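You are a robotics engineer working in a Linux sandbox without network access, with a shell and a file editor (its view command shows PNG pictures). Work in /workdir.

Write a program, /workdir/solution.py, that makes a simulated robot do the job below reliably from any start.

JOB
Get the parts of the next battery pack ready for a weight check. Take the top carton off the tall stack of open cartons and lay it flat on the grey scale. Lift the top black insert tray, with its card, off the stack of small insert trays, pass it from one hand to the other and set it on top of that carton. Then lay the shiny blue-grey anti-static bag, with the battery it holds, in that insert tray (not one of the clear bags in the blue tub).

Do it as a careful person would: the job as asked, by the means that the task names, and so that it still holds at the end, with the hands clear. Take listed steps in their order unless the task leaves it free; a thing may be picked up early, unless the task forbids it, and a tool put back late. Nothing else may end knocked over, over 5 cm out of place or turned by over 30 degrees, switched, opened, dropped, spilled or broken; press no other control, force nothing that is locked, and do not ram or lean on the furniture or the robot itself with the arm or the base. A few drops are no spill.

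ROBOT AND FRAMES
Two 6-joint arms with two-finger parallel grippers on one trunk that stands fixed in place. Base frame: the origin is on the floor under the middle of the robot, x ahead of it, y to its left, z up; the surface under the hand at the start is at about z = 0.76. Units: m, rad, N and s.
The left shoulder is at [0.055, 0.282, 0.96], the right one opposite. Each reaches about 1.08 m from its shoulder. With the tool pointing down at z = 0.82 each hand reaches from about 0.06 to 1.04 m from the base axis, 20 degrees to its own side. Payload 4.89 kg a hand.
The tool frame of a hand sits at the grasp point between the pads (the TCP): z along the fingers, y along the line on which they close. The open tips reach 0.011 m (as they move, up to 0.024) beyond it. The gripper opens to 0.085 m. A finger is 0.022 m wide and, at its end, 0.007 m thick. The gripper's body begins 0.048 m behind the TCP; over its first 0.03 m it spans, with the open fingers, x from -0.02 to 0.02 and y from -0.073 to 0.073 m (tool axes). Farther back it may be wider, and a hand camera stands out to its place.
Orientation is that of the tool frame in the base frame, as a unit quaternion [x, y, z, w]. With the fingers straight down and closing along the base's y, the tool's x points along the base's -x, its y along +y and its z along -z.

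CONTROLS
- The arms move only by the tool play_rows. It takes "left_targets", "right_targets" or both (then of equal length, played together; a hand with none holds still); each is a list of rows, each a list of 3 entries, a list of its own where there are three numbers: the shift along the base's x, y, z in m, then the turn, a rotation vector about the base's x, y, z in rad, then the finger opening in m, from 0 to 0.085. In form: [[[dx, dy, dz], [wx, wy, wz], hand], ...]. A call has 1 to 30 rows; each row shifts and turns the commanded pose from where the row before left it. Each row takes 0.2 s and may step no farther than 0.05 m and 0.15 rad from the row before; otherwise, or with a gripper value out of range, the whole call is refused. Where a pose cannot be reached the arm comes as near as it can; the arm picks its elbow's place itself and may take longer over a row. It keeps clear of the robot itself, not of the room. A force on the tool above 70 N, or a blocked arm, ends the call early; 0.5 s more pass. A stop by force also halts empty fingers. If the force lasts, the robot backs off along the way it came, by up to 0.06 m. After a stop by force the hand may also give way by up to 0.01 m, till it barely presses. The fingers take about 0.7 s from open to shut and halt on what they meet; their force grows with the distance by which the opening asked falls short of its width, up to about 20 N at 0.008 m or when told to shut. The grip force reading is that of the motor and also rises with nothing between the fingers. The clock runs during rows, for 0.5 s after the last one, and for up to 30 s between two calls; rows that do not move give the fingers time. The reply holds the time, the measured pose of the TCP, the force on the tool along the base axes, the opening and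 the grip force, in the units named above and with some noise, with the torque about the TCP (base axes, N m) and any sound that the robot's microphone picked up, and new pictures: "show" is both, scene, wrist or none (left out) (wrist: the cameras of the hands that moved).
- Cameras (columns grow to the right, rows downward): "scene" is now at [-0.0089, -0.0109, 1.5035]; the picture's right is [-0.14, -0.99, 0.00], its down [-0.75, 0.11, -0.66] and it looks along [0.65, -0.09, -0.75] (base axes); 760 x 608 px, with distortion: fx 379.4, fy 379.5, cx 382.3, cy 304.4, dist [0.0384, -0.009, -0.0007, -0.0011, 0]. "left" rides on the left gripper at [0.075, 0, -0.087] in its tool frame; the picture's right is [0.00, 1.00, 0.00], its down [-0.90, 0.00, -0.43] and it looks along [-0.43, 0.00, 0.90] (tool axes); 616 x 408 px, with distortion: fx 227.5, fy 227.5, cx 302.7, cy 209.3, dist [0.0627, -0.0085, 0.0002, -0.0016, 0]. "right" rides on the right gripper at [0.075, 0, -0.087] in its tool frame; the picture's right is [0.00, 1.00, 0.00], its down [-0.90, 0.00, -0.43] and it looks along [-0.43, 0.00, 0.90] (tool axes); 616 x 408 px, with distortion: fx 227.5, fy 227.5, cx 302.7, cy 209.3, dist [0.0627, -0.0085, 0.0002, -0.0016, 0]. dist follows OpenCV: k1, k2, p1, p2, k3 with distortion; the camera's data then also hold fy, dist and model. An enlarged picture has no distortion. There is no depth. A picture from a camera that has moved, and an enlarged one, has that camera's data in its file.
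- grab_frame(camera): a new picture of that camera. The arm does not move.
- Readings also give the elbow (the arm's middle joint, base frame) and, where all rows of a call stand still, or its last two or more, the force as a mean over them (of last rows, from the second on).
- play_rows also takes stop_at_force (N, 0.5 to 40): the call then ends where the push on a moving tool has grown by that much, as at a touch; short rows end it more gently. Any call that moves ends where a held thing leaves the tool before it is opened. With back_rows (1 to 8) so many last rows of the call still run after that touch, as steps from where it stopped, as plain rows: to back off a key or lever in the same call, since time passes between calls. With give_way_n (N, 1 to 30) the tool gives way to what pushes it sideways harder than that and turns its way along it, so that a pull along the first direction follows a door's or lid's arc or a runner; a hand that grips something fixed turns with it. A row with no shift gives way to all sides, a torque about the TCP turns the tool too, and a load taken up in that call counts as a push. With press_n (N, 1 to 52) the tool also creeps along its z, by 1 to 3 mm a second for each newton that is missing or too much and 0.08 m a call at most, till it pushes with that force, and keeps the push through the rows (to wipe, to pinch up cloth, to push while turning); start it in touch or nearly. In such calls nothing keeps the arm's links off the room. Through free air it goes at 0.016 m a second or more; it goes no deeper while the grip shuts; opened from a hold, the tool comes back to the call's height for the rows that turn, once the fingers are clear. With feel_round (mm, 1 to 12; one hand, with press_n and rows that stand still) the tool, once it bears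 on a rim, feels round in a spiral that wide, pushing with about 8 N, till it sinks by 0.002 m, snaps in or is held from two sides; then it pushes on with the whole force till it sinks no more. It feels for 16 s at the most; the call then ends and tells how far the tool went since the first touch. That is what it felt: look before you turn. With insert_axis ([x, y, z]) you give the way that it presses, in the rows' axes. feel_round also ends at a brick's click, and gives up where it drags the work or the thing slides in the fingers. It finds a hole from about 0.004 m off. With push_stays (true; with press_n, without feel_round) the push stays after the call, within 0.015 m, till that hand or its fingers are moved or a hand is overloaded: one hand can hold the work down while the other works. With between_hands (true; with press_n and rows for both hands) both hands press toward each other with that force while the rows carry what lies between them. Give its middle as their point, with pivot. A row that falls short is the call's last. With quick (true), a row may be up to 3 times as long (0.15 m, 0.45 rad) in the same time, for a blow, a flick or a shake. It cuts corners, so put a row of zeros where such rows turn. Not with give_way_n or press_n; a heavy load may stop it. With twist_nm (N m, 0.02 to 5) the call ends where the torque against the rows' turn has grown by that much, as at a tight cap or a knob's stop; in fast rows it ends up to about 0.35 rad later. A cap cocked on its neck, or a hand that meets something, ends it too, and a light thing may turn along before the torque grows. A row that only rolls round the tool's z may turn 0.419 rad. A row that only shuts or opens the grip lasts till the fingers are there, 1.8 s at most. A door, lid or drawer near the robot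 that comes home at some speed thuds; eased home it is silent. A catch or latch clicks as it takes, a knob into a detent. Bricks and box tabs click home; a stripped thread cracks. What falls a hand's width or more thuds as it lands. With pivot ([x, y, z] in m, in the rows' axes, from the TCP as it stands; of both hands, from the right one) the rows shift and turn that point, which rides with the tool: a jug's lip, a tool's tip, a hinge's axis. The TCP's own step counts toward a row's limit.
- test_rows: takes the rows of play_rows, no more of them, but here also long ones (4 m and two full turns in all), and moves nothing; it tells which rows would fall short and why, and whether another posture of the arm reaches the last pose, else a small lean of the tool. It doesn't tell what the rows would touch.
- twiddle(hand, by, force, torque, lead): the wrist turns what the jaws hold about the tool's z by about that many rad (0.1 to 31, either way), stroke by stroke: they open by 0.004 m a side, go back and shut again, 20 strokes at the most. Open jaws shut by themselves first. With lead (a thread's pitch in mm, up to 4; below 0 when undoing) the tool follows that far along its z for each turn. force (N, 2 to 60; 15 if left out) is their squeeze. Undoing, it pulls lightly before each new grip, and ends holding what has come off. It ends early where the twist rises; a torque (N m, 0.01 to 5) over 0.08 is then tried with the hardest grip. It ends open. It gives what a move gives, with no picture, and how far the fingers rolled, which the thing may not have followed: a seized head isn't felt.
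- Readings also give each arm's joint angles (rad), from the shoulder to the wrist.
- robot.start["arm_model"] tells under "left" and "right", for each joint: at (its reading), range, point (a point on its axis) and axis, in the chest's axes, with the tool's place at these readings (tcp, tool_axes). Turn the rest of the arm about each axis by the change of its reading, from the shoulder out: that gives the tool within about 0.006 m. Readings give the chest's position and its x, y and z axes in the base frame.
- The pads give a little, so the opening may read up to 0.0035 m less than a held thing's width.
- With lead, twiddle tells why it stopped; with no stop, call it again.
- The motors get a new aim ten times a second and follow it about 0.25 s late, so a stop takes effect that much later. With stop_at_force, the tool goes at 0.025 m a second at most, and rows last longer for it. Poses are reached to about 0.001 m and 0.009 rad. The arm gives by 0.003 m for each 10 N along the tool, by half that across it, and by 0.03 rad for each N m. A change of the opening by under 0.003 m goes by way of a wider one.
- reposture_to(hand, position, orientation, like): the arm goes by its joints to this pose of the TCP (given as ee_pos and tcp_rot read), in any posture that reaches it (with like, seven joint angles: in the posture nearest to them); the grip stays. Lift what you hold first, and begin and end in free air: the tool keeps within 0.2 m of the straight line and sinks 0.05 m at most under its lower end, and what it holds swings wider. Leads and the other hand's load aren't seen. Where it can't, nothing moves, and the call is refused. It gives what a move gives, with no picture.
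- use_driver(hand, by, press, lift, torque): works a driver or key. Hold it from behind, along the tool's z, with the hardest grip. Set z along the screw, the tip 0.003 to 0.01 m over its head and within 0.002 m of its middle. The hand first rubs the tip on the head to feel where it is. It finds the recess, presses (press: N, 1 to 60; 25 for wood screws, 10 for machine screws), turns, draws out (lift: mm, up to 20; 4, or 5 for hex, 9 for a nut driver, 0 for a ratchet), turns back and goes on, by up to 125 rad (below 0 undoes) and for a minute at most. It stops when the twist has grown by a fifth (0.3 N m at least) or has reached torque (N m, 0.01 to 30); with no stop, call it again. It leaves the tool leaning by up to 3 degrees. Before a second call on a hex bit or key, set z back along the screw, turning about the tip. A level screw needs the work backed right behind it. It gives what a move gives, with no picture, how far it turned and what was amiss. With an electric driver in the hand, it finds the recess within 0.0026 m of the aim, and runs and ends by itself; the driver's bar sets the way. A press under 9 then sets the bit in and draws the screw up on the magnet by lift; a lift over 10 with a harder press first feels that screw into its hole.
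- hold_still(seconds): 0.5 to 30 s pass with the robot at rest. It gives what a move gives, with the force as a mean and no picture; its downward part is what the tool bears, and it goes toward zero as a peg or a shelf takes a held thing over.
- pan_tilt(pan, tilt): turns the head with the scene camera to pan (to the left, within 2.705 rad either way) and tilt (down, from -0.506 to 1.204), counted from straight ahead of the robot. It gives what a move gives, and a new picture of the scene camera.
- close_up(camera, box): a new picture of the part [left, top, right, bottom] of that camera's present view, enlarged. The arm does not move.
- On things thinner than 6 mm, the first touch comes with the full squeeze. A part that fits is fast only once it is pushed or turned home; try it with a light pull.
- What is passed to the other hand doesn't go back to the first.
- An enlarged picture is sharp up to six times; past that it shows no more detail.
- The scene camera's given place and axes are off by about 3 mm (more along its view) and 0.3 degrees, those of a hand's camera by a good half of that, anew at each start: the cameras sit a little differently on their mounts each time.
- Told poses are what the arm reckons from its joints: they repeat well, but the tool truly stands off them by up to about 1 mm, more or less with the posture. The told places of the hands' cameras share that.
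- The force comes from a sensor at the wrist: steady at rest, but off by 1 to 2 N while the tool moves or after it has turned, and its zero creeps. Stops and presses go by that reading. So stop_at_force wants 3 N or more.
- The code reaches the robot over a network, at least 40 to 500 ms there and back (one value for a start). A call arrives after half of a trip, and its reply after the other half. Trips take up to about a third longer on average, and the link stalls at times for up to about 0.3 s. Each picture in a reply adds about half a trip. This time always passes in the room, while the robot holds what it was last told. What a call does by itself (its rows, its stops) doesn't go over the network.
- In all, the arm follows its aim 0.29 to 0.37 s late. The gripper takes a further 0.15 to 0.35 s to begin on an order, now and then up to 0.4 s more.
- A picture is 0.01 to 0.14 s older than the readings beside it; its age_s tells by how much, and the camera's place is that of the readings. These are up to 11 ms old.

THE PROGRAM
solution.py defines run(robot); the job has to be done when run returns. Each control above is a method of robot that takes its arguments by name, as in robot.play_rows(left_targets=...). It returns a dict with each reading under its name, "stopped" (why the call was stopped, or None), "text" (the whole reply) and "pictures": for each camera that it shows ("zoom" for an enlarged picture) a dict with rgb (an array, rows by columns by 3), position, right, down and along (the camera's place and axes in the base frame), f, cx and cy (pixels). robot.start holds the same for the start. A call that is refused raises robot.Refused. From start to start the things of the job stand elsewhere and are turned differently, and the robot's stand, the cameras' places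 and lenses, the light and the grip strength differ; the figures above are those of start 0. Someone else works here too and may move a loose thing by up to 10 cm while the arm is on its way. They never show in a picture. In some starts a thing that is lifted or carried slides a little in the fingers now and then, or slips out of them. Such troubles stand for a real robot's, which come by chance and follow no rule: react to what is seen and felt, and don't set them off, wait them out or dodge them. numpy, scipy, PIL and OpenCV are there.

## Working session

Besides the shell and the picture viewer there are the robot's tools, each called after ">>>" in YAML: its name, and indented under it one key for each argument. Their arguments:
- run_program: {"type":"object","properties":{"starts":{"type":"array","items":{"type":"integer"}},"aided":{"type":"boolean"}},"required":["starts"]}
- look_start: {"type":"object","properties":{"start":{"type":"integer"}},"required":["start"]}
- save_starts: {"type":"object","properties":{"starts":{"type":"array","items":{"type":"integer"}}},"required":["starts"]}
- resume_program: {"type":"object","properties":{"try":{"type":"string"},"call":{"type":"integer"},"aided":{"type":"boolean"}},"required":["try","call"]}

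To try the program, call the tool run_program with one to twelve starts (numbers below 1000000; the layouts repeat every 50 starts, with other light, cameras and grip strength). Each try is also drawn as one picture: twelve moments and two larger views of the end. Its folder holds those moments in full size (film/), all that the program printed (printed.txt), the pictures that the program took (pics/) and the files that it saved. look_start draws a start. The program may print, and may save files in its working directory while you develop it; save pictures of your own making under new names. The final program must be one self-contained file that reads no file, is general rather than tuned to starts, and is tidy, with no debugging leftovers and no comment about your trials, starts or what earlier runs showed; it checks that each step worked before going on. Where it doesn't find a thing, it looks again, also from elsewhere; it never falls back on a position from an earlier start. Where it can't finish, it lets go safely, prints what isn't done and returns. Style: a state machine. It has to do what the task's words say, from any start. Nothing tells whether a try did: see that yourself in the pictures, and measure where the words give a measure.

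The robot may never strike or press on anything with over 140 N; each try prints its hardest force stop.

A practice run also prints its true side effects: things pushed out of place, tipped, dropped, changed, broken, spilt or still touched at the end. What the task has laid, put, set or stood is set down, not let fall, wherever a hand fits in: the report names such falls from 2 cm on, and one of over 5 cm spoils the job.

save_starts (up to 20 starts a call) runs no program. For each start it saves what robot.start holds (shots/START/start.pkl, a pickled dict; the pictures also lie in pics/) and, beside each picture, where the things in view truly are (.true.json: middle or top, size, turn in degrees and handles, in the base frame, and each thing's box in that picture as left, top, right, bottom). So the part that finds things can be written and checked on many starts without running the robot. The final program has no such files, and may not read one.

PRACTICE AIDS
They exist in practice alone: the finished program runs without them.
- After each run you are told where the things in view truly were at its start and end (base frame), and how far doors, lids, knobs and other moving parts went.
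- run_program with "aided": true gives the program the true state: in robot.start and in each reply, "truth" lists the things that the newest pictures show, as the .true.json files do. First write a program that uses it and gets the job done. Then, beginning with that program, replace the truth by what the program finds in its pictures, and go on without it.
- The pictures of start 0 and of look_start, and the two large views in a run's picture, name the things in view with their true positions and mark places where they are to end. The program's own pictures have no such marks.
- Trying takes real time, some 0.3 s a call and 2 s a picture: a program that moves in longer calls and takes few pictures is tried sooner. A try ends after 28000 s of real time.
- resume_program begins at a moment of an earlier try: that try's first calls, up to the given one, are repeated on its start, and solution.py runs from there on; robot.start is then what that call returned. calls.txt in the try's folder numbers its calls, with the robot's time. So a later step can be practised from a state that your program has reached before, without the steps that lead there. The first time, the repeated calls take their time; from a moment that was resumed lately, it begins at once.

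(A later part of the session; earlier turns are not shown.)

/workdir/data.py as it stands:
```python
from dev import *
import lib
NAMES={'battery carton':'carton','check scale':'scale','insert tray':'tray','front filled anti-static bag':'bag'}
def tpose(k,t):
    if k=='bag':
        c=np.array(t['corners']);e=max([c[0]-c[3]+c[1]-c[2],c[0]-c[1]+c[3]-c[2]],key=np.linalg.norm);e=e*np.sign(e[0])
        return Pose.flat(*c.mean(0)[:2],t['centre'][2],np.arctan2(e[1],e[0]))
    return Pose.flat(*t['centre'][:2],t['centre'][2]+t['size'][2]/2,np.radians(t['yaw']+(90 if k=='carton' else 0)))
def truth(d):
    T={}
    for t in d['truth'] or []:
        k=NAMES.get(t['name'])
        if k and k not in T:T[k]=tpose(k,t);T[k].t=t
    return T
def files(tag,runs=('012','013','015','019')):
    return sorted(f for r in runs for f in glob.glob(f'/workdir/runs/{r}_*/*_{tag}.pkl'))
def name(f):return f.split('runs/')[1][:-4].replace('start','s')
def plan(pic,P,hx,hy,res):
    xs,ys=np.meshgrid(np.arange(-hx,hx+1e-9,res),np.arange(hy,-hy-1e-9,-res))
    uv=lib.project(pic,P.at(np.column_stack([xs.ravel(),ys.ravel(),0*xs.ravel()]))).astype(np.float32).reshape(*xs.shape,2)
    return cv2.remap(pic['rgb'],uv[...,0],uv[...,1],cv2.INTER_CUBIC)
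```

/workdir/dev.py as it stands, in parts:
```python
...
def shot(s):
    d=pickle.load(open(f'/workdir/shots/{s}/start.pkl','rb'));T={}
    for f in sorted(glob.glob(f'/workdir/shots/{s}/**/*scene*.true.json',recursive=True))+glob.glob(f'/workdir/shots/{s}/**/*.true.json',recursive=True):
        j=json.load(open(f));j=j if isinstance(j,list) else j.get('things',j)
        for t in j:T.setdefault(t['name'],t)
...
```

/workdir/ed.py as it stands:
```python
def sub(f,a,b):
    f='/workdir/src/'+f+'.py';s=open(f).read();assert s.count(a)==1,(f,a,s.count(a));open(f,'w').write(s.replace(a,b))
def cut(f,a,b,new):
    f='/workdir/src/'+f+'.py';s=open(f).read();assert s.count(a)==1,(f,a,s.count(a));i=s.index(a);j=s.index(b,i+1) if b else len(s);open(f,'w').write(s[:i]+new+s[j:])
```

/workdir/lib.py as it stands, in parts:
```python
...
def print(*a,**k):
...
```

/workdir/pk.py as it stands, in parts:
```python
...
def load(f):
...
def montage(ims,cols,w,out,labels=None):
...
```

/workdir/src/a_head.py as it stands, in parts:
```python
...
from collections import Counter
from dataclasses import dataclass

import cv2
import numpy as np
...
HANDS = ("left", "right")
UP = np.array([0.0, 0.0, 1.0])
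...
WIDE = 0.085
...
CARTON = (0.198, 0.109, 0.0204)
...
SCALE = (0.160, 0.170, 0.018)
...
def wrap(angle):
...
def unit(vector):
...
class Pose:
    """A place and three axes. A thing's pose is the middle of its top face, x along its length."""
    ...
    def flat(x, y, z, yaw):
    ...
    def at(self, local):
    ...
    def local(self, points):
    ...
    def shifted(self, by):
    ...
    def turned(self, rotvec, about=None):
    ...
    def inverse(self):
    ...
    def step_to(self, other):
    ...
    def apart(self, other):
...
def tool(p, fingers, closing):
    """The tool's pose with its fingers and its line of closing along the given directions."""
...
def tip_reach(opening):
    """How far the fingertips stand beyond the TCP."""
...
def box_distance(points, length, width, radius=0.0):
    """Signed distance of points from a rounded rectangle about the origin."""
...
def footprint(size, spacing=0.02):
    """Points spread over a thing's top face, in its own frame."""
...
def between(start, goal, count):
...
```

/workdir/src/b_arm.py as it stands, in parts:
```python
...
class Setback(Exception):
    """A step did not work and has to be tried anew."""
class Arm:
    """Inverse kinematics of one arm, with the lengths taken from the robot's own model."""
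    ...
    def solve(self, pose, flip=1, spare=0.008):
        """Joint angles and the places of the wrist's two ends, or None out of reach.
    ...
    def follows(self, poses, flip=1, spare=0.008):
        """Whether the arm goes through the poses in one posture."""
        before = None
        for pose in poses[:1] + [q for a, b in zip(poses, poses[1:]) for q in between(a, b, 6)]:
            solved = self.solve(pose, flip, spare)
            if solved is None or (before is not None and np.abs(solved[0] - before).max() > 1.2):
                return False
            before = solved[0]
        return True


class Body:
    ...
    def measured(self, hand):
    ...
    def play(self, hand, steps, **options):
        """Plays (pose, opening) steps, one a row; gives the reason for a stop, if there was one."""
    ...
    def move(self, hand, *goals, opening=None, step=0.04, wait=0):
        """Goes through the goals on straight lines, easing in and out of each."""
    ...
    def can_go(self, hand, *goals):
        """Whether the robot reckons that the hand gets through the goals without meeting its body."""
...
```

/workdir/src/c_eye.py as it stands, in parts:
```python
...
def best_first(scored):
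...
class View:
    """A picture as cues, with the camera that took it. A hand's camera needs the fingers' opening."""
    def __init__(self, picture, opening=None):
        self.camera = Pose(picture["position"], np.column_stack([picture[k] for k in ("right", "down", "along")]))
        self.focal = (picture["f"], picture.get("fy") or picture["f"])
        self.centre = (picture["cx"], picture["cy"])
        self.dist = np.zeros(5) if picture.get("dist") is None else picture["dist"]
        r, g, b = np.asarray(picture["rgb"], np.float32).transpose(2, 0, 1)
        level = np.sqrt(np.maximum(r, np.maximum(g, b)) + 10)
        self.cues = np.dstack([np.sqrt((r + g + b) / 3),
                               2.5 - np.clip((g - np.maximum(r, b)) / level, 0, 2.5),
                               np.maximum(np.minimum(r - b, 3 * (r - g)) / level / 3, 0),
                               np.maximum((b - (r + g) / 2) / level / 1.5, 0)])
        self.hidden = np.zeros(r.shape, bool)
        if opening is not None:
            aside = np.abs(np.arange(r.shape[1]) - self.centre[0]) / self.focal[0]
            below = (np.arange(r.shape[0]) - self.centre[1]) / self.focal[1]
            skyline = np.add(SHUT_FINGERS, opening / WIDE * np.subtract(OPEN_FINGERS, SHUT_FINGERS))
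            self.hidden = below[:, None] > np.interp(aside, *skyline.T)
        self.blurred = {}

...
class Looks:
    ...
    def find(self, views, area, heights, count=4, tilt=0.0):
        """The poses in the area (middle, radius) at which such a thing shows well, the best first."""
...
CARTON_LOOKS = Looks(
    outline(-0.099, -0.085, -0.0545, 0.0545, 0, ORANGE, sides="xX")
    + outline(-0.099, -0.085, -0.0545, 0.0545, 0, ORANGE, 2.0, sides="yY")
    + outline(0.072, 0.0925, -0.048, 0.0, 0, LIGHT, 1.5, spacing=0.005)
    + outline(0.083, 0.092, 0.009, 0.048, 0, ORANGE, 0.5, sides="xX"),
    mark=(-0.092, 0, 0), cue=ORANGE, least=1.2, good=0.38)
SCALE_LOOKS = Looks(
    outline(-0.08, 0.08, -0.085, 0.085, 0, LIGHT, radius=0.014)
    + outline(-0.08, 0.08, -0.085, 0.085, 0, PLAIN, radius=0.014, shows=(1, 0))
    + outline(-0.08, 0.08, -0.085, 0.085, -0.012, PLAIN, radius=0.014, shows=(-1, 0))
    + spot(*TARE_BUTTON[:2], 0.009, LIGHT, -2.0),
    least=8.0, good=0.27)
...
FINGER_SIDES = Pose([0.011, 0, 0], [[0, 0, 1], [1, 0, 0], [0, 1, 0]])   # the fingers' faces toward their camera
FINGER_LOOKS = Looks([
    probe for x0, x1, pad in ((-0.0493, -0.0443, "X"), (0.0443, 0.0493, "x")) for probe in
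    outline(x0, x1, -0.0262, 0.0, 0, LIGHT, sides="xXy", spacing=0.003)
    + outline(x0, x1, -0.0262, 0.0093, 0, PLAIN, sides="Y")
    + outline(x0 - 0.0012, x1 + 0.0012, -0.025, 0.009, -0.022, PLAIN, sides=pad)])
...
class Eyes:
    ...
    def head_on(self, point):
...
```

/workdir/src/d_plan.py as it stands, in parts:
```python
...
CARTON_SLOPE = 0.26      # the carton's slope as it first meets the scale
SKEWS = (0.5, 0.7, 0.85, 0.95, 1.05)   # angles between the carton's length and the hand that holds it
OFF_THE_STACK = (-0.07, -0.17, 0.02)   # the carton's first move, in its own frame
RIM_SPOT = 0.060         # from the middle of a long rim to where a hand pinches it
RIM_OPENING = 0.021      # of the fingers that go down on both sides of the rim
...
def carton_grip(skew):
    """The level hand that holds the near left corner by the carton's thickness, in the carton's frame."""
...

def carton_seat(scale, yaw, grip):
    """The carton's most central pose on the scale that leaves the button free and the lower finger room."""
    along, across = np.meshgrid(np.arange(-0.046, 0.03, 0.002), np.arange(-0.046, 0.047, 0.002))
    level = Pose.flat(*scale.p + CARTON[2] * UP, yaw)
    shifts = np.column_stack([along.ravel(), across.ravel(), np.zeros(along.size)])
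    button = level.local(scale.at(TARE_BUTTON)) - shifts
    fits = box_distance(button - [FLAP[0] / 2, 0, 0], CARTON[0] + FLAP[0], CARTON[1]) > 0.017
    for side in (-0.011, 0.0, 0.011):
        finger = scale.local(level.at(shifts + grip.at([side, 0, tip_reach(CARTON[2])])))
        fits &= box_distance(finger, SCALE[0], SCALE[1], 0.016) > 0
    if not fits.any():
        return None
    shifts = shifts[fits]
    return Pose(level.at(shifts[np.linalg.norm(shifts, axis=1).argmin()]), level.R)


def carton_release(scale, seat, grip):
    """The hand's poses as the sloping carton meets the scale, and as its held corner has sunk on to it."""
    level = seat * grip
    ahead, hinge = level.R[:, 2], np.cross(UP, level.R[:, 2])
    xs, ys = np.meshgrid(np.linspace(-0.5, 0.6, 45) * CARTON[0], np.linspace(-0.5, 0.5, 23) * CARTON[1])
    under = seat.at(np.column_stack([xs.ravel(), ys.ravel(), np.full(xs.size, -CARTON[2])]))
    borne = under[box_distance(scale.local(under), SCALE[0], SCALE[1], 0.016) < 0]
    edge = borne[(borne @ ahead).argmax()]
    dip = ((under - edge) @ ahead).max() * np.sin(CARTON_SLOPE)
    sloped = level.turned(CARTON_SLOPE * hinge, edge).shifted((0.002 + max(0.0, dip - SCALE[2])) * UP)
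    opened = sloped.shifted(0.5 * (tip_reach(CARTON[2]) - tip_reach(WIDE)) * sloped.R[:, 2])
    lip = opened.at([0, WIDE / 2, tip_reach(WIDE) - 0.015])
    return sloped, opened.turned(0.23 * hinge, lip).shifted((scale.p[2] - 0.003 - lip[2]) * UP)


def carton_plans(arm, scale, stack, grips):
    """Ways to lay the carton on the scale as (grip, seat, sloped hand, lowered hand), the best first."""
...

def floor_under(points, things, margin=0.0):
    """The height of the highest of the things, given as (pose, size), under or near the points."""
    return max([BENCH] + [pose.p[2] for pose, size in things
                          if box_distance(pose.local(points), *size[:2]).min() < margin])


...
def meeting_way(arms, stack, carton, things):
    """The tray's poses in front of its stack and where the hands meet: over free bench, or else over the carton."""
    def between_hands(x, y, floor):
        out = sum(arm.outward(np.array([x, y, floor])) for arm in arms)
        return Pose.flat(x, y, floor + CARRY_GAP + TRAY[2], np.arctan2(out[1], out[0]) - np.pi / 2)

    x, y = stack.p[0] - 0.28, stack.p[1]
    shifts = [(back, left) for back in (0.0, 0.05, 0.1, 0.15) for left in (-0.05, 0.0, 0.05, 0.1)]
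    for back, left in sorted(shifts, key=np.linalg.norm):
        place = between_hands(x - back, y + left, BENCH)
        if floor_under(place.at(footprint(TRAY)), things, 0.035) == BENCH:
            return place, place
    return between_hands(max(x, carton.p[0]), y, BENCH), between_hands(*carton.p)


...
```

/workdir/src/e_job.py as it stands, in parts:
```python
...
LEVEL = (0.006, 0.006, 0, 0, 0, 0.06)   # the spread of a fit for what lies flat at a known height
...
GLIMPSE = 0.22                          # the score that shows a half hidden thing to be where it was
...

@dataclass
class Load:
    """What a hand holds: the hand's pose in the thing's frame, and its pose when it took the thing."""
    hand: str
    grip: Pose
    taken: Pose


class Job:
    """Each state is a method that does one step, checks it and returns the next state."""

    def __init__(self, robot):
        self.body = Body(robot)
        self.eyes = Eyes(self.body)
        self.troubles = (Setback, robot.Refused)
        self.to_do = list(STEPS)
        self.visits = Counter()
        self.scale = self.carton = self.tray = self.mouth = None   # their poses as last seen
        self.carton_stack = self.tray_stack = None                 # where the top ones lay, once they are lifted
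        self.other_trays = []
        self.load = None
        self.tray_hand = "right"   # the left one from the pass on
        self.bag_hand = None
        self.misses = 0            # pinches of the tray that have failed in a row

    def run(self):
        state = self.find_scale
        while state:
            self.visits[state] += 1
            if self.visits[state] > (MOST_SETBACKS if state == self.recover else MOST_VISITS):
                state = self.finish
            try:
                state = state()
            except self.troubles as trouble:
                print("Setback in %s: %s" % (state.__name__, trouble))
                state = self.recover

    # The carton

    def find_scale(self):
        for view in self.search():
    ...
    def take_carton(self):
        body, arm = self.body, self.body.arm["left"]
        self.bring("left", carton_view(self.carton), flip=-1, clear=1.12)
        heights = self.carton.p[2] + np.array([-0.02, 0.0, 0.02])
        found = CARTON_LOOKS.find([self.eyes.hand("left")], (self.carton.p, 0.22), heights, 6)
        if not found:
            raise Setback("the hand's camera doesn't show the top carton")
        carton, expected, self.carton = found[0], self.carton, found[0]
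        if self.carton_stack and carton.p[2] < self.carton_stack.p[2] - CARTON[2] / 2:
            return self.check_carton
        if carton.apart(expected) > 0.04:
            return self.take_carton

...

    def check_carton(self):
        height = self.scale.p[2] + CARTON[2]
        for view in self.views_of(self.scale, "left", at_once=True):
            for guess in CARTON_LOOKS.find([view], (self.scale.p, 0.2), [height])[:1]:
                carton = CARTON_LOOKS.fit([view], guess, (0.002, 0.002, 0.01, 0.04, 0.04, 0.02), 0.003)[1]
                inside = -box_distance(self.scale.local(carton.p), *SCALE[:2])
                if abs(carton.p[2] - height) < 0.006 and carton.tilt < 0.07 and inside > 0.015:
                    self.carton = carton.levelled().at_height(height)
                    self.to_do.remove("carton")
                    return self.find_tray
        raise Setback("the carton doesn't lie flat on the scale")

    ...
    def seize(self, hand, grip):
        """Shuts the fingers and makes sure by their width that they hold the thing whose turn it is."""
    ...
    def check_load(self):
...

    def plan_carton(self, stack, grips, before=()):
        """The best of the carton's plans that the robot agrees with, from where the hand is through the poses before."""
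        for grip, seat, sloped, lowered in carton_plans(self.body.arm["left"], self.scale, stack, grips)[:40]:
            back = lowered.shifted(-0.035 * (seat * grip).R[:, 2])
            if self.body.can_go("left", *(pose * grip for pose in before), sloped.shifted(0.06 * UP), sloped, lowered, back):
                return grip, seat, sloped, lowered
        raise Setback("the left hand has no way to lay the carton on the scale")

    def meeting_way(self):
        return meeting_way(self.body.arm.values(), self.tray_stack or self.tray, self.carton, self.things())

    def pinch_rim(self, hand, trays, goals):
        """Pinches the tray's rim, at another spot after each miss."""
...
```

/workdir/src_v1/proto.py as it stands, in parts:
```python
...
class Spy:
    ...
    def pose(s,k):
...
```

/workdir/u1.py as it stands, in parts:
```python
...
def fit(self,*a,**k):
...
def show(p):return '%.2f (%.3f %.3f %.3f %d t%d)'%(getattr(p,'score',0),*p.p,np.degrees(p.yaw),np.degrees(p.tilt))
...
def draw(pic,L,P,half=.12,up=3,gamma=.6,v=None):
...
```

```bash
cd /workdir && grep -v "   pic" runs/021_start10/log.txt | head -26 | cut -c1-220; echo; awk '/== take_carton/,/== find_tray/' runs/021_start6/log.txt | grep -v "   pic" | cut -c1-160; grep -c "   test" runs/021_*/log.txt; grep "   test" runs/021_start7/log.txt | cut -c1-130 | sort | uniq -c | sort -rn | head -5; python3 pk.py 3 600 runs/021_start6/*lay_carton_zoom.pkl runs/021_start6/*check_carton*.pkl runs/021_start6/*check_bag*.pkl
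```

```text
== find_scale call 0
1 2.9 l [0.4997, 0.4196, 1.4705] F [-3.6, -2.3, -3.4] w 0.0853 
2 6.1 r [0.5, -0.42, 1.4708] F [-1.7, -0.9, 0.7] w 0.0853 
      find SCALE 0.67 (0.3749 0.0266 0.7780 y151.6 t0.0) 0.37 (1.1637 -0.2775 0.7780 y-7.8 t0.0) 0.36 (0.6566 -0.7834 0.7780 y-90.1 t0.0)
      fit SCALE 0.66 (0.3739 0.0261 0.7780 y151.5 t0.0)
      fit SCALE 0.28 (0.3767 0.0191 0.7780 y-118.2 t0.0)
      fit SCALE 0.60 (0.3739 0.0258 0.7780 y-28.4 t0.0)
      fit SCALE 0.28 (0.3765 0.0192 0.7780 y61.8 t0.0)
== find_carton call 4
      find CARTON 0.62 (0.8108 -0.7385 0.8366 y-10.7 t0.0) 0.60 (0.8087 0.2561 0.9709 y-0.6 t0.0) 0.46 (0.5933 -0.6706 0.8773 y-7.2 t0.0)
      fit CARTON 0.70 (0.8064 0.2530 0.9720 y0.1 t0.0)
== take_carton call 6
7 16.2 l* [0.6452, 0.2961, 1.1197] F [-9.7, -2.3, -7.0] w 0.0853 
9 19.4 l [0.6448, 0.2968, 1.0626] F [-10.1, -2.5, -7.2] w 0.0853 
      fit FINGER 0.64 [-0.5 -0.5  0.3]
      find CARTON 0.59 (0.8115 0.2526 0.9631 y-0.1 t0.0)
   test left hand would fall short: row 3, 4, 5, 6 (row 3: joint 6 at its end (1 is at the shoulder); short by 0.131 m and 0.262 rad; no clear posture reaches
   test left hand would fall short: row 3, 4, 5, 6 (row 3: joint 6 at its end (1 is at the shoulder); short by 0.109 m and 0.244 rad; no clear posture reaches
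   test left hand would fall short: row 3, 4, 5, 6 (row 3: joint 6 at its end (1 is at the shoulder); short by 0.149 m and 0.332 rad; another posture of the a
   test left hand would fall short: row 3, 4, 5, 6 (row 3: joint 6 at its end (1 is at the shoulder); short by 0.128 m and 0.314 rad; another posture of the a
   test left hand would fall short: row 3, 4, 5, 6 (row 3: joint 6 at its end (1 is at the shoulder); short by 0.165 m and 0.401 rad; another posture of the a
   test left hand would fall short: row 3, 4, 5, 6 (row 3: joint 6 at its end (1 is at the shoulder); short by 0.093 m and 0.244 rad; no clear posture reaches
   test left hand would fall short: row 3, 4, 5, 6 (row 3: joint 6 at its end (1 is at the shoulder); short by 0.143 m and 0.367 rad; another posture of the a
   test left hand would fall short: row 3, 4, 5, 6 (row 3: joint 6 at its end (1 is at the shoulder); short by 0.155 m and 0.436 rad; another posture of the a
   test left hand would fall short: row 3, 4, 5, 6 (row 3: joint 6 at its end (1 is at the shoulder); short by 0.107 m and 0.297 rad; no clear posture reaches
   test left hand would fall short: row 3, 4, 5, 6 (row 3: joint 6 at its end (1 is at the shoulder); short by 0.121 m and 0.367 rad; another posture of the a

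== take_carton call 6
7 16.9 l* [0.5948, 0.2556, 1.1201] F [-3.2, 3.6, -2.8] w 0.0851 
9 20.2 l [0.5951, 0.2555, 1.0615] F [-2.4, 4.3, -2.7] w 0.0851 
      fit FINGER 0.65 [ 2.8 -0.8 -1. ]
      find CARTON 0.43 (0.7621 0.2056 0.9630 y-2.4 t0.0)
   test left hand would fall short: row 3, 4, 5, 6 (row 3: the arm would meet the other arm; short by 0.09 m and 0.14 rad; no clear posture reaches the last p
   test left hand would fall short: row 3, 4, 5, 6 (row 3: the arm would meet the other arm; short by 0.076 m and 0.105 rad; no clear posture reaches the last
   test left hand would fall short: row 3, 4, 5, 6 (row 3: the arm would meet the other arm; short by 0.096 m and 0.14 rad; no clear posture reaches the last 
   test left hand would fall short: row 3, 4, 5, 6 (row 3: the arm would meet the other arm; short by 0.063 m and 0.087 rad; no clear posture reaches the last
   test left hand would fall short: row 3, 4, 5, 6 (row 3: the arm would meet the other arm; short by 0.083 m and 0.122 rad; no clear posture reaches the last
   test left hand would fall short: row 3, 4, 5, 6 (row 3: the arm would meet the other arm; short by 0.049 m and 0.07 rad; no clear posture reaches the last 
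   test left hand would fall short: row 3, 4, 5, 6 (row 3: the arm would meet the other arm; short by 0.069 m and 0.105 rad; no clear posture reaches the last
   test left hand would fall short: row 3, 4, 5, 6 (row 3: the arm would meet the other arm; short by 0.099 m and 0.14 rad; no clear posture reaches the last 
21 26.8 l [0.6124, 0.2839, 1.0239] F [-2.5, 3.8, 0.6] w 0.0851 
      fit FINGER 0.65 [ 2.7 -0.9 -0.8]
      fit CARTON 0.29 (0.7631 0.2020 0.9630 y-0.5 t0.0)
24 30.8 l [0.6118, 0.2839, 0.9531] F [-2.3, 3.8, 0.4] w 0.0451 
25 33.1 l [0.6614, 0.2624, 0.9536] F [-2.3, 4.6, 0.9] w 0.0451 
26 35.2 l [0.6616, 0.2624, 0.9535] F [-2.3, 3.8, 0.2] w 0.0203 
27 36.6 l [0.6616, 0.2624, 0.9535] F [-2.1, 4.2, 0.5] w 0.0203 
28 38.5 l [0.6614, 0.2623, 0.9732] F [-2.1, 4.5, -0.6] w 0.0203 
29 41.2 l [0.5841, 0.0956, 0.9732] F [-1.9, 4.1, -0.4] w 0.0203 
== lay_carton call 29
31 45.0 l [0.4696, -0.1882, 0.9063] F [1.3, 3.5, 1.3] w 0.0203 
      find SCALE 0.57 (0.4586 -0.3080 0.7780 y-150.6 t0.0)
      fit CARTON 0.59 (0.4714 -0.3067 0.8858 y-58.4 t14.7)
37 49.9 l [0.4665, -0.1849, 0.8864] F [0.9, 3.1, 1.7] w 0.0203 
38 52.0 l [0.4662, -0.1851, 0.8467] F [1.3, 2.8, 1.2] w 0.0203 
39 55.0 l [0.4654, -0.1913, 0.8452] F [1.4, 3.5, 1.5] w 0.0851 
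40 58.7 l [0.466, -0.1659, 0.8108] F [0.8, 2.5, 1.2] w 0.0851 
41 60.6 l [0.4661, -0.1654, 0.9105] F [0.5, 2.1, 1.1] w 0.0851 
== check_carton call 41
      fit FINGER 0.60 [ 2.6 -0.7 -0.1]
      find CARTON 0.54 (0.4629 -0.2974 0.7984 y-59.8 t0.0)
      fit CARTON 0.56 (0.4626 -0.2951 0.8001 y-60.2 t1.8)
== find_tray call 43
runs/021_start0/log.txt:5
runs/021_start1/log.txt:0
runs/021_start10/log.txt:77
runs/021_start2/log.txt:0
runs/021_start3/log.txt:0
runs/021_start4/log.txt:6
runs/021_start5/log.txt:0
runs/021_start6/log.txt:8
runs/021_start7/log.txt:31
runs/021_start8/log.txt:1
      1    test left hand would fall short: row 3, 4, 5, 6 (row 3: the arm would meet the other arm; short by 0.118 m and 0.105 rad; no cl
      1    test left hand would fall short: row 3, 4, 5, 6 (row 3: the arm would meet the other arm; short by 0.109 m and 0.122 rad; no cl
      1    test left hand would fall short: row 3, 4, 5, 6 (row 3: the arm would meet the other arm; short by 0.107 m and 0.105 rad; no cl
      1    test left hand would fall short: row 3, 4, 5, 6 (row 3: the arm would meet the other arm; short by 0.105 m and 0.14 rad; no cle
      1    test left hand would fall short: row 3, 4, 5, 6 (row 3: the arm would meet the other arm; short by 0.092 m and 0.105 rad; no cl
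```

View /workdir/v/m.png

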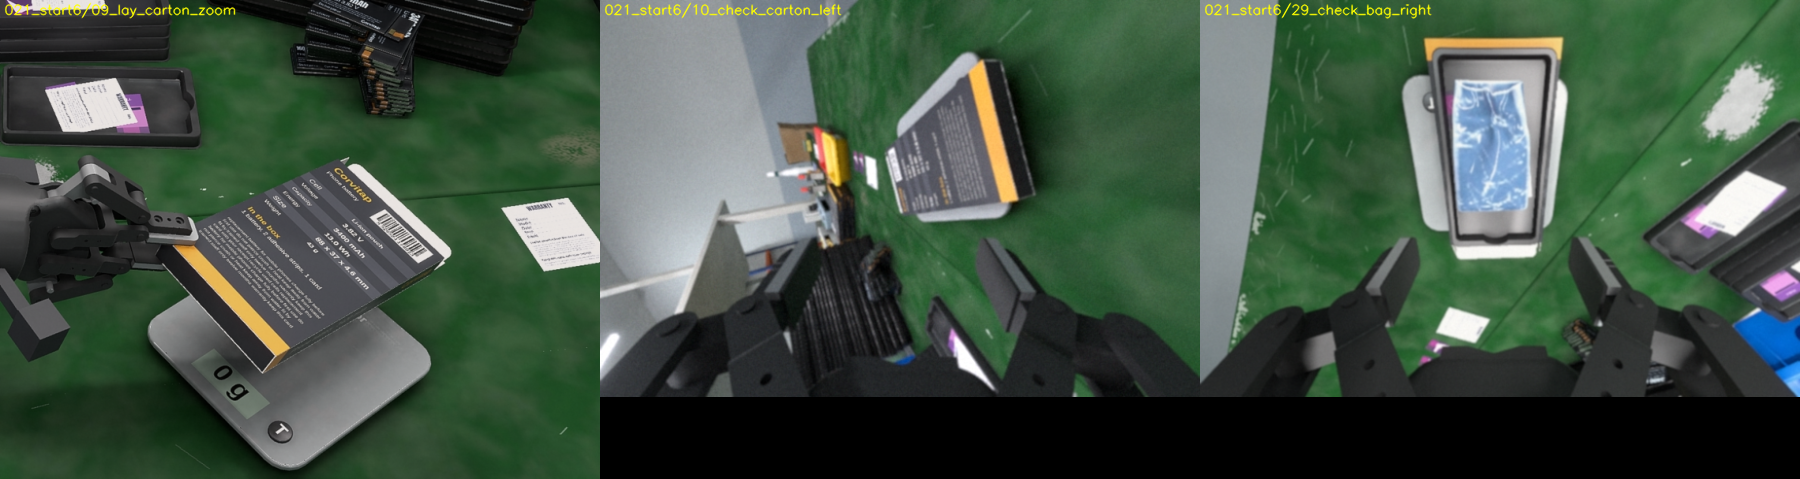

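```bash
cd /workdir && cat > w.py <<'E'
from u1 import *
def rec(f):
    """view and known poses of a picture saved by the harness"""
    d=load(f);h=d['cam'];r=d['rep'];K={k:Pose(*v) for k,v in d['known'].items()}
    if h in HANDS and not f.endswith('zoom.pkl'):
        H=Pose(r[h+'_ee_pos'],Rotation.from_quat(r[h+'_tcp_rot']).as_matrix());w=r[h+'_grip_width'];m=d['mounts'][h]
        if w>WIDE-.001:
            F=H*FINGER_SIDES;s,p=FINGER_LOOKS.fit([View(d['pic'])],F,(.002,.002,.003,0,0,0),.002)
            if s>m[0]:m=s,(F.p-p.p)@H.R
        v=View(d['pic'],w);v.camera=v.camera.shifted(H.R@m[1]);K['hand']=H
    else:v=View(d['pic'])
    return d,v,K
def G(p):return sorted(glob.glob('/workdir/runs/'+p))
def arms():
    d,T=shot(0);return {h:Arm(h,d['arm_model'][h],np.array(d['chest position'])) for h in HANDS}
E
cat > u4.py <<'E'
from w import *
ims=[]
for s in(6,0,1,2,3,4,5,7,8):
    fs=G(f'021_start{s}/*take_carton_left.pkl');(d,v,K),(d2,v2,K2)=rec(fs[0]),rec(fs[1])
    c=K2['carton'];s1,p1=CARTON_LOOKS.fit([v],c,(.003,.003,.005,0,0,.03),.003);s2,p2=CARTON_LOOKS.fit([v,v2],c,(.003,.003,.005,0,0,.03),.003)
    print(s,show(c),show(p1),show(p2))
    if s==6:ims=[draw(d['pic'],CARTON_LOOKS,c,.15,2,v=v),draw(d['pic'],CARTON_LOOKS,p1,.15,2,v=v),draw(d2['pic'],CARTON_LOOKS,p2,.2,2,v=v2)]
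montage(ims,3,600,'v/m.png')
A=arms()['left'];st=Pose.flat(.81,.252,.964,0);sc=Pose.flat(.372,.024,.778,np.radians(152))
for g,seat,sl,lo in carton_plans(A,sc,st,list(map(carton_grip,SKEWS))):
    q,w=A.solve(sl,-1);print(round(np.arccos(g.R[0,2]),2),round(np.degrees(seat.yaw)),round(seat.apart(sc),3),q.round(2),w.round(2).tolist())
E
python3 u4.py; grep seat runs/015_start10/log.txt
```

```text
6 0.00 (0.762 0.206 0.963 -2 t0) 0.43 (0.762 0.206 0.963 -2 t0) 0.36 (0.759 0.203 0.964 0 t0)
0 0.00 (0.760 0.303 0.964 0 t0) 0.56 (0.760 0.303 0.965 0 t0) 0.49 (0.759 0.302 0.965 0 t0)
1 0.00 (0.761 0.302 0.964 0 t0) 0.60 (0.760 0.302 0.964 0 t0) 0.51 (0.760 0.302 0.964 0 t0)
2 0.00 (0.762 0.205 0.963 -2 t0) 0.48 (0.762 0.205 0.963 -2 t0) 0.42 (0.760 0.203 0.964 0 t0)
3 0.00 (0.761 0.253 0.964 0 t0) 0.57 (0.761 0.253 0.964 0 t0) 0.48 (0.761 0.253 0.964 0 t0)
4 0.00 (0.759 0.252 0.967 0 t0) 0.57 (0.759 0.252 0.967 0 t0) 0.48 (0.760 0.252 0.966 0 t0)
5 0.00 (0.759 0.253 0.966 0 t0) 0.57 (0.759 0.253 0.966 0 t0) 0.48 (0.761 0.253 0.965 0 t0)
7 0.00 (0.761 0.254 0.965 0 t0) 0.51 (0.761 0.254 0.965 0 t0) 0.42 (0.761 0.254 0.965 0 t0)
8 0.00 (0.759 0.303 0.965 0 t0) 0.58 (0.759 0.303 0.966 0 t0) 0.51 (0.760 0.303 0.965 0 t0)
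1.05 -12 0.0 [-0.2   0.53  0.    2.58  0.35 -0.28 -2.74] [[0.22, 0.32, 0.9], [0.28, 0.47, 0.94]]
0.85 -24 0.009 [-0.25  0.59  0.    2.54  0.17 -0.26 -2.95] [[0.23, 0.33, 0.9], [0.29, 0.48, 0.92]]
1.05 16 0.0 [ 0.7   0.23  0.    2.67  1.07 -1.5  -1.59] [[0.1, 0.21, 0.9], [0.21, 0.3, 0.99]]
1.05 -32 0.016 [-0.23  0.91  0.    2.32 -0.7  -0.37  2.32] [[0.31, 0.34, 0.9], [0.35, 0.49, 0.83]]
0.95 -36 0.021 [-0.25  0.9   0.    2.34 -0.67 -0.36  2.35] [[0.31, 0.34, 0.9], [0.35, 0.49, 0.83]]
1.05 -36 0.021 [-0.22  0.93  0.    2.28 -0.81 -0.41  2.22] [[0.33, 0.34, 0.9], [0.37, 0.49, 0.82]]
0.85 -40 0.025 [-0.26  0.89  0.    2.36 -0.63 -0.35  2.38] [[0.3, 0.35, 0.91], [0.34, 0.5, 0.84]]
0.95 -40 0.025 [-0.24  0.92  0.    2.3  -0.78 -0.4   2.24] [[0.33, 0.35, 0.9], [0.36, 0.49, 0.83]]
1.05 -40 0.025 [-0.2   0.94  0.    2.24 -0.91 -0.46  2.14] [[0.35, 0.34, 0.9], [0.38, 0.49, 0.82]]
0.85 -44 0.031 [-0.25  0.91  0.    2.32 -0.75 -0.39  2.27] [[0.32, 0.35, 0.9], [0.35, 0.49, 0.83]]
0.95 -44 0.031 [-0.22  0.94  0.    2.26 -0.88 -0.45  2.16] [[0.34, 0.35, 0.9], [0.37, 0.49, 0.82]]
0.7 -48 0.036 [-0.28  0.89  0.    2.36 -0.64 -0.36  2.36] [[0.3, 0.35, 0.91], [0.34, 0.5, 0.84]]
0.85 -48 0.036 [-0.24  0.93  0.    2.28 -0.85 -0.44  2.18] [[0.34, 0.35, 0.9], [0.37, 0.49, 0.82]]
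0.85 -52 0.041 [-0.22  0.94  0.    2.23 -0.94 -0.48  2.11] [[0.36, 0.35, 0.9], [0.38, 0.49, 0.82]]
0.7 -52 0.042 [-0.27  0.91  0.    2.33 -0.76 -0.4   2.25] [[0.32, 0.35, 0.91], [0.35, 0.5, 0.83]]
0.7 -56 0.046 [-0.25  0.93  0.    2.28 -0.86 -0.44  2.17] [[0.34, 0.35, 0.9], [0.36, 0.5, 0.82]]
seat 0 -18.0 54.0 [0.371 0.022 0.798] [-0.     0.002  0.02 ] [[0.23, 0.32, 0.9], [0.29, 0.47, 0.93]]
seat 0 -18.0 54.0 [0.371 0.022 0.798] [-0.     0.002  0.02 ] [[0.23, 0.32, 0.9], [0.29, 0.47, 0.93]]
```

View /workdir/v/m.png

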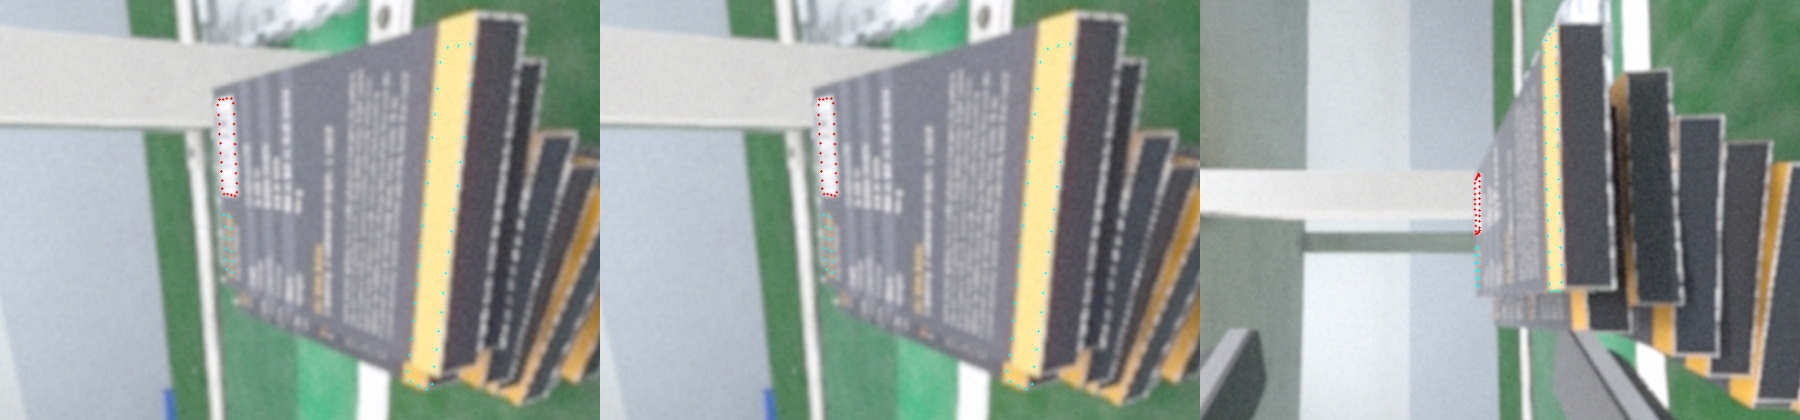

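```bash
cd /workdir && cat > u5.py <<'E'
from w import *
L=[]
for s in range(30):
    T=shot(s)[1]
    if 'check scale' in T:c=T['check scale']['centre'];k=T['front filled anti-static bag']['centre'];L.append((round(c[0],2),round(c[1],2),round(k[0]-.716,2),round(k[1]-.031,2)))
print(sorted(L))
E
python3 u5.py; grep -h "   test" runs/021_start{0,4,8}/log.txt | cut -c40-130 | sort | uniq -c | head -12
```

```text
[(0.33, -0.31, 0.0, 0.0), (0.36, -0.42, 0.0, -0.05), (0.37, -0.18, 0.0, -0.05), (0.37, 0.02, 0.05, -0.05), (0.38, -0.4, 0.0, -0.1), (0.39, -0.26, 0.0, 0.0), (0.39, -0.06, 0.0, 0.0), (0.39, 0.04, 0.0, 0.0), (0.4, -0.09, 0.0, -0.05), (0.4, -0.07, 0.0, -0.05), (0.4, -0.03, 0.05, 0.0), (0.42, -0.17, 0.0, -0.05), (0.42, -0.14, 0.0, 0.0), (0.43, -0.38, 0.05, -0.05), (0.43, -0.23, 0.0, -0.05), (0.44, -0.39, 0.0, -0.1), (0.45, -0.14, 0.0, -0.05), (0.45, -0.11, 0.0, -0.1), (0.46, -0.35, 0.0, -0.05), (0.46, -0.31, 0.0, -0.1), (0.46, -0.22, 0.0, -0.1), (0.48, -0.13, 0.0, 0.0), (0.49, -0.32, 0.0, -0.05), (0.51, -0.24, 0.0, -0.05), (0.52, -0.36, 0.0, -0.05), (0.54, -0.33, 0.0, -0.05), (0.57, -0.24, 0.05, -0.05), (0.58, -0.25, 0.0, 0.0), (0.58, -0.23, 0.0, 0.0), (0.64, -0.35, 0.05, 0.0)]
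      1  3, 4, 5, 6 (row 3: joint 6 at its end (1 is at the shoulder); short by 0.107 m and 0.279 r
      1  3, 4, 5, 6 (row 3: joint 6 at its end (1 is at the shoulder); short by 0.147 m and 0.646 r
      1  3, 4, 5, 6 (row 3: joint 6 at its end (1 is at the shoulder); short by 0.163 m and 0.75 ra
      1  3, 4, 5, 6 (row 3: joint 6 at its end (1 is at the shoulder); short by 0.177 m and 0.96 ra
      1  3, 4, 5, 6 (row 3: joint 6 at its end (1 is at the shoulder); short by 0.183 m and 0.75 ra
      1  3, 4, 5, 6 (row 3: joint 6 at its end (1 is at the shoulder); short by 0.198 m and 0.838 r
      1  3, 4, 5, 6 (row 3: joint 6 at its end (1 is at the shoulder); short by 0.213 m and 0.908 r
      1  3, 4, 5, 6 (row 3: the arm would meet the other arm; short by 0.004 m and 0.0 rad; no clea
      1  3, 4, 5, 6 (row 3: the arm would meet the other arm; short by 0.007 m and 0.0 rad; no clea
      1  3, 4, 5, 6 (row 3: the arm would meet the other arm; short by 0.01 m and 0.017 rad; no cle
      1  3, 4, 5, 6 (row 3: the arm would meet the other arm; short by 0.013 m and 0.017 rad; no cl
      1  3, 6 (row 3: the arm would meet the other arm; short by 0.006 m and 0.0 rad; no clear post
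```

```bash
cd /workdir && python3 - <<'E'
from ed import *
sub('b_arm','''for q in between(a, b, 6)]''','''for q in between(a, b, 10)]''')
sub('d_plan','''def carton_seat(scale, yaw, grip):
    """The carton's most central pose on the scale that leaves the button free and the lower finger room."""
    along, across = np.meshgrid(np.arange(-0.046, 0.03, 0.002), np.arange(-0.046, 0.047, 0.002))''','''def carton_seat(scale, yaw, grip, aim):
    """The carton's pose on the scale, nearest to the aim, that leaves the button free and the lower finger room."""
    along, across = np.meshgrid(np.arange(-0.046, 0.03, 0.002), np.arange(-0.046, 0.047, 0.002))''')
sub('d_plan','''CARTON[1]) > 0.017''','''CARTON[1]) > 0.019''')
sub('d_plan','''    shifts = shifts[fits]
    return Pose(level.at(shifts[np.linalg.norm(shifts, axis=1).argmin()]), level.R)''','''    places = level.at(shifts[fits])
    return Pose(places[np.linalg.norm(places - aim, axis=1).argmin()], level.R)''')
cut('d_plan','def carton_release(','def floor_under','''@dataclass
class CartonPlan:
    """A grip, and the hand's poses as the carton is laid down."""
    grip: Pose
    hover: Pose
    landing: Pose   # the sloping carton's far side meets the scale
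    sunk: Pose      # the open hand has let the held corner down
    back: Pose      # the lower finger is out from under it


def carton_plan(scale, seat, grip):
    level = seat * grip
    ahead, hinge = level.R[:, 2], np.cross(UP, level.R[:, 2])
    under = seat.at(footprint((1.1 * CARTON[0], CARTON[1]), 0.005) + [0.05 * CARTON[0], 0, -CARTON[2]])
    borne = under[box_distance(scale.local(under), SCALE[0], SCALE[1], 0.016) < 0]
    edge = borne[(borne @ ahead).argmax()]
    dip = ((under - edge) @ ahead).max() * np.sin(CARTON_SLOPE)
    landing = level.turned(CARTON_SLOPE * hinge, edge).shifted((0.002 + max(0.0, dip - SCALE[2])) * UP)
    opened = landing * Pose([0, 0, (tip_reach(CARTON[2]) - tip_reach(WIDE)) / 2])
    lip = opened.at([0, WIDE / 2, tip_reach(WIDE) - 0.015])
    sunk = opened.turned(0.23 * hinge, lip).shifted((scale.p[2] - 0.003 - lip[2]) * UP)
    return CartonPlan(grip, landing.shifted(0.06 * UP), landing, sunk, sunk.shifted(-0.035 * ahead))


def carton_plans(arm, scale, stack, grips):
    """The plans that leave the wrist room, first those that lay the carton most centrally."""
    plans = []
    for grip, yaw, shift in product(grips, np.radians(np.arange(-100, 61, 4)), ([0, 0, 0], [0.03, -0.015, 0])):
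        seat = carton_seat(scale, yaw, grip, scale.p + shift)
        plan = seat and carton_plan(scale, seat, grip)
        solved = plan and arm.solve(plan.landing, -1, 0.02)
        if solved:
            wrist = solved[1]
            room = min(wrist[:, 0].min() - 0.06, np.linalg.norm((wrist - arm.base)[:, :2], axis=1).min() - 0.17)
            if room > 0 and box_distance(stack.local(wrist), CARTON[0], CARTON[1]).min() > 0.09:
                cost = seat.apart(scale) + 0.004 * abs(wrap(yaw - stack.yaw)) + 0.1 * max(0.0, 0.25 - wrist[:, 0].min())
                plans.append((-cost, plan))
    return [plan for _, plan in best_first(plans)]


def sloped_like(hand, other):
    """The hand that holds the carton, with its fingers sloping as much as the other pose's."""
    sine = other.R[2, 2]
    return tool(hand.p, np.sqrt(1 - sine ** 2) * unit(hand.R[:, 2] * [1, 1, 0]) + sine * UP, -UP)


''')
sub('a_head','from dataclasses import dataclass\n','from dataclasses import dataclass\nfrom itertools import product\n')
sub('d_plan','''    shifts = [(back, left) for back in (0.0, 0.05, 0.1, 0.15) for left in (-0.05, 0.0, 0.05, 0.1)]
    for back, left in sorted(shifts, key=np.linalg.norm):''','''    for back, left in sorted(product((0.0, 0.05, 0.1, 0.15), (-0.05, 0.0, 0.05, 0.1)), key=np.linalg.norm):''')
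sub('c_eye','''np.maximum(np.minimum(r - b, 3 * (r - g)) / level / 3, 0),''','''np.maximum(np.minimum(r - b, 3 * (r - g) + 4 * np.maximum(r - 235, 0)) / level / 3, 0),''')
cut('e_job','''        found = CARTON_LOOKS.find([self.eyes.hand("left")], (self.carton.p''','''    def check_carton''','''        view = self.eyes.hand("left")
        found = CARTON_LOOKS.find([view], (self.carton.p, 0.22), heights, 6)
        if not found:
            raise Setback("the hand's camera doesn't show the top carton")
        carton, expected, self.carton = found[0], self.carton, found[0]
        if self.carton_stack and carton.p[2] < self.carton_stack.p[2] - CARTON[2] / 2:
            return self.check_carton
        if carton.apart(expected) > 0.04:
            return self.take_carton

        body.move("left", (carton * carton_grip(SKEWS[0])).shifted(carton.R @ BEFORE_THE_CORNER + 0.07 * UP))
        views = [self.eyes.hand("left"), view]
        score, seen = CARTON_LOOKS.fit(views[:1], carton, LEVEL)
        if score < GLIMPSE or seen.apart(carton) > 0.01:
            raise Setback("the carton has been moved")
        carton = best_first(CARTON_LOOKS.fit(views, guess, (0.003, 0.003, 0.006, 0, 0, 0.03), 0.003)
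                            for guess in (carton, seen))[0][1]

        before, away = carton.R @ BEFORE_THE_CORNER, carton.R @ OFF_THE_STACK
        grips = [grip for grip in map(carton_grip, SKEWS) if arm.solve((carton * grip).turned(-0.12 * UP), -1)]
        grip = self.plan_carton(carton, grips, [carton.shifted(before), carton, carton.shifted(away)])[0].grip
        hold = (carton * grip).shifted(0.001 * UP)
        body.move("left", hold.shifted(before), opening=0.045, step=0.025, wait=2)
        body.move("left", hold, step=0.012)
        self.seize("left", grip)
        self.carton_stack = self.carton_stack or carton
        body.move("left", hold.shifted(away[2] * UP), step=0.01)
        self.check_load()
        body.move("left", hold.shifted(away), step=0.03)
        return self.lay_carton

    def lay_carton(self):
        body, load = self.body, self.load
        plan, via = self.plan_carton(self.carton_stack, [load.grip])
        body.move("left", via, plan.hover, step=0.03)
        found = SCALE_LOOKS.find([self.eyes.hand("left")], (self.scale.p, 0.15), [self.scale.p[2]])
        self.check_load()
        if found and found[0].apart(self.scale) < 0.025:
            self.scale = Pose(found[0].p, self.scale.R)
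        elif found or self.visits[self.lay_carton] == 1:
            raise Setback("the hand's camera doesn't show the scale where the head saw it")

        held, hand = self.held(), body.measured("left")
        score, seen = CARTON_LOOKS.fit([self.eyes.head_on(held.p)], held, (0.008, 0.008, 0, 0, 0, 0.08), 0.008)
        if score > CARTON_LOOKS.good:
            load.grip = held.turned(held.step_to(seen)[1], hand.at([0, 0, 0.015])).inverse() * hand
        plan = self.plan_carton(self.carton_stack, [load.grip])[0]
        body.move("left", plan.hover, step=0.025)
        body.move("left", plan.landing, step=0.012)
        self.load = None
        body.play("left", [(plan.landing * Pose([0, 0, (tip_reach(CARTON[2]) - tip_reach(opening)) / 2]), opening)
                           for opening in np.linspace(0.028, WIDE, 8)])
        body.move("left", plan.sunk, plan.back, step=0.009)
        body.move("left", plan.back.shifted(0.10 * UP))
        return self.check_carton

''')
cut('e_job','''    def plan_carton(self''','''    def meeting_way(self''','''    def plan_carton(self, stack, grips, before=()):
        """The best plan that the arm can follow after the carton's poses before, and the pose by which it goes there."""
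        body, arm = self.body, self.body.arm["left"]
        for plan in carton_plans(arm, self.scale, stack, grips):
            start = [body.pose["left"]] + [pose * plan.grip for pose in before]
            for via in (sloped_like(plan.hover, start[-1]), sloped_like(start[-1], plan.hover)):
                way = start + [via, plan.hover, plan.landing, plan.sunk, plan.back, plan.back.shifted(0.10 * UP)]
                if arm.follows(way, -1) and body.can_go("left", *way[1:]):
                    return plan, via
        raise Setback("the left hand has no way to lay the carton on the scale")

''')
sub('d_plan','''OFF_THE_STACK = (-0.07, -0.17, 0.02)   # the carton's first move, in its own frame
''','''BEFORE_THE_CORNER = (-0.05, 0.02, 0.0)  # whence the hand slides on to the carton, in the carton's frame
OFF_THE_STACK = (-0.07, -0.17, 0.02)   # the carton's first move, in its own frame
''')
E
cat > u6.py <<'E'
from w import *
from multiprocessing import Pool
A=arms()['left']
def one(a):
    x,y,yaw,bx,by=a
    c=Pose.flat(.76+bx,.302+by,.964,0);sc=Pose.flat(x,y,.778,yaw)
    before,away=c.R@BEFORE_THE_CORNER,c.R@OFF_THE_STACK
    now=(c*carton_grip(SKEWS[0])).shifted(before+.07*UP)
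    grips=[g for g in map(carton_grip,SKEWS) if A.solve((c*g).turned(-.12*UP),-1)]
    for plan in carton_plans(A,sc,c,grips):
        w=A.solve(plan.landing,-1)[1]
        if w[:,0].min()<.10 or np.linalg.norm((w-A.base)[:,:2],axis=1).min()<.19 or np.linalg.norm(w[:,:2]-[.1,-.28],axis=1).min()<.22:continue
        start=[now]+[p*plan.grip for p in(c.shifted(before),c,c.shifted(away))]
        for k,via in enumerate((sloped_like(plan.hover,start[-1]),sloped_like(start[-1],plan.hover))):
            up=plan.back.shifted(.1*UP)
            if A.follows(start+[via,plan.hover,plan.landing,plan.sunk,plan.back,up],-1):
                return '.s'[k] if A.follows([up,A.in_front],-1) else 'f'
    return 'X'
if __name__=='__main__':
    R=np.random.default_rng(0)
    with Pool(2) as P:
        for y in(.08,.04,0,-.05,-.15,-.3,-.45):
            print('%5.2f'%y,' | '.join(''.join(P.map(one,[(x,y,R.uniform(-3.2,3.2),bx,by if y<.03 else 0) for bx,by in((0,0),(0,-.1),(0,-.05),(.05,0),(.05,-.05),(.05,0))])) for x in(.30,.33,.36,.39,.45,.6)),flush=True)
E
time python3 u6.py
```

```text
 0.08 XXXXXX | XXXXXX | XXXXXX | XXX.XX | s...ss | ..s...
 0.04 XXXXXX | XXXXXX | XXXXXX | sX.s.. | ..ss.. | ...ss.
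 0.00 XXXXXX | X..XX. | s.ss.. | s..... | ...... | ......
-0.05 X..... | .s.... | ...... | ...... | ...... | ......
-0.15 ...... | ...... | ...... | ...... | ...... | ......
-0.30 ...... | ...... | ...... | ...... | ...... | ......
-0.45 ...... | ...... | ...... | ...... | ...... | ......
real	0m58.061s
user	1m50.728s
sys	0m0.118s
```

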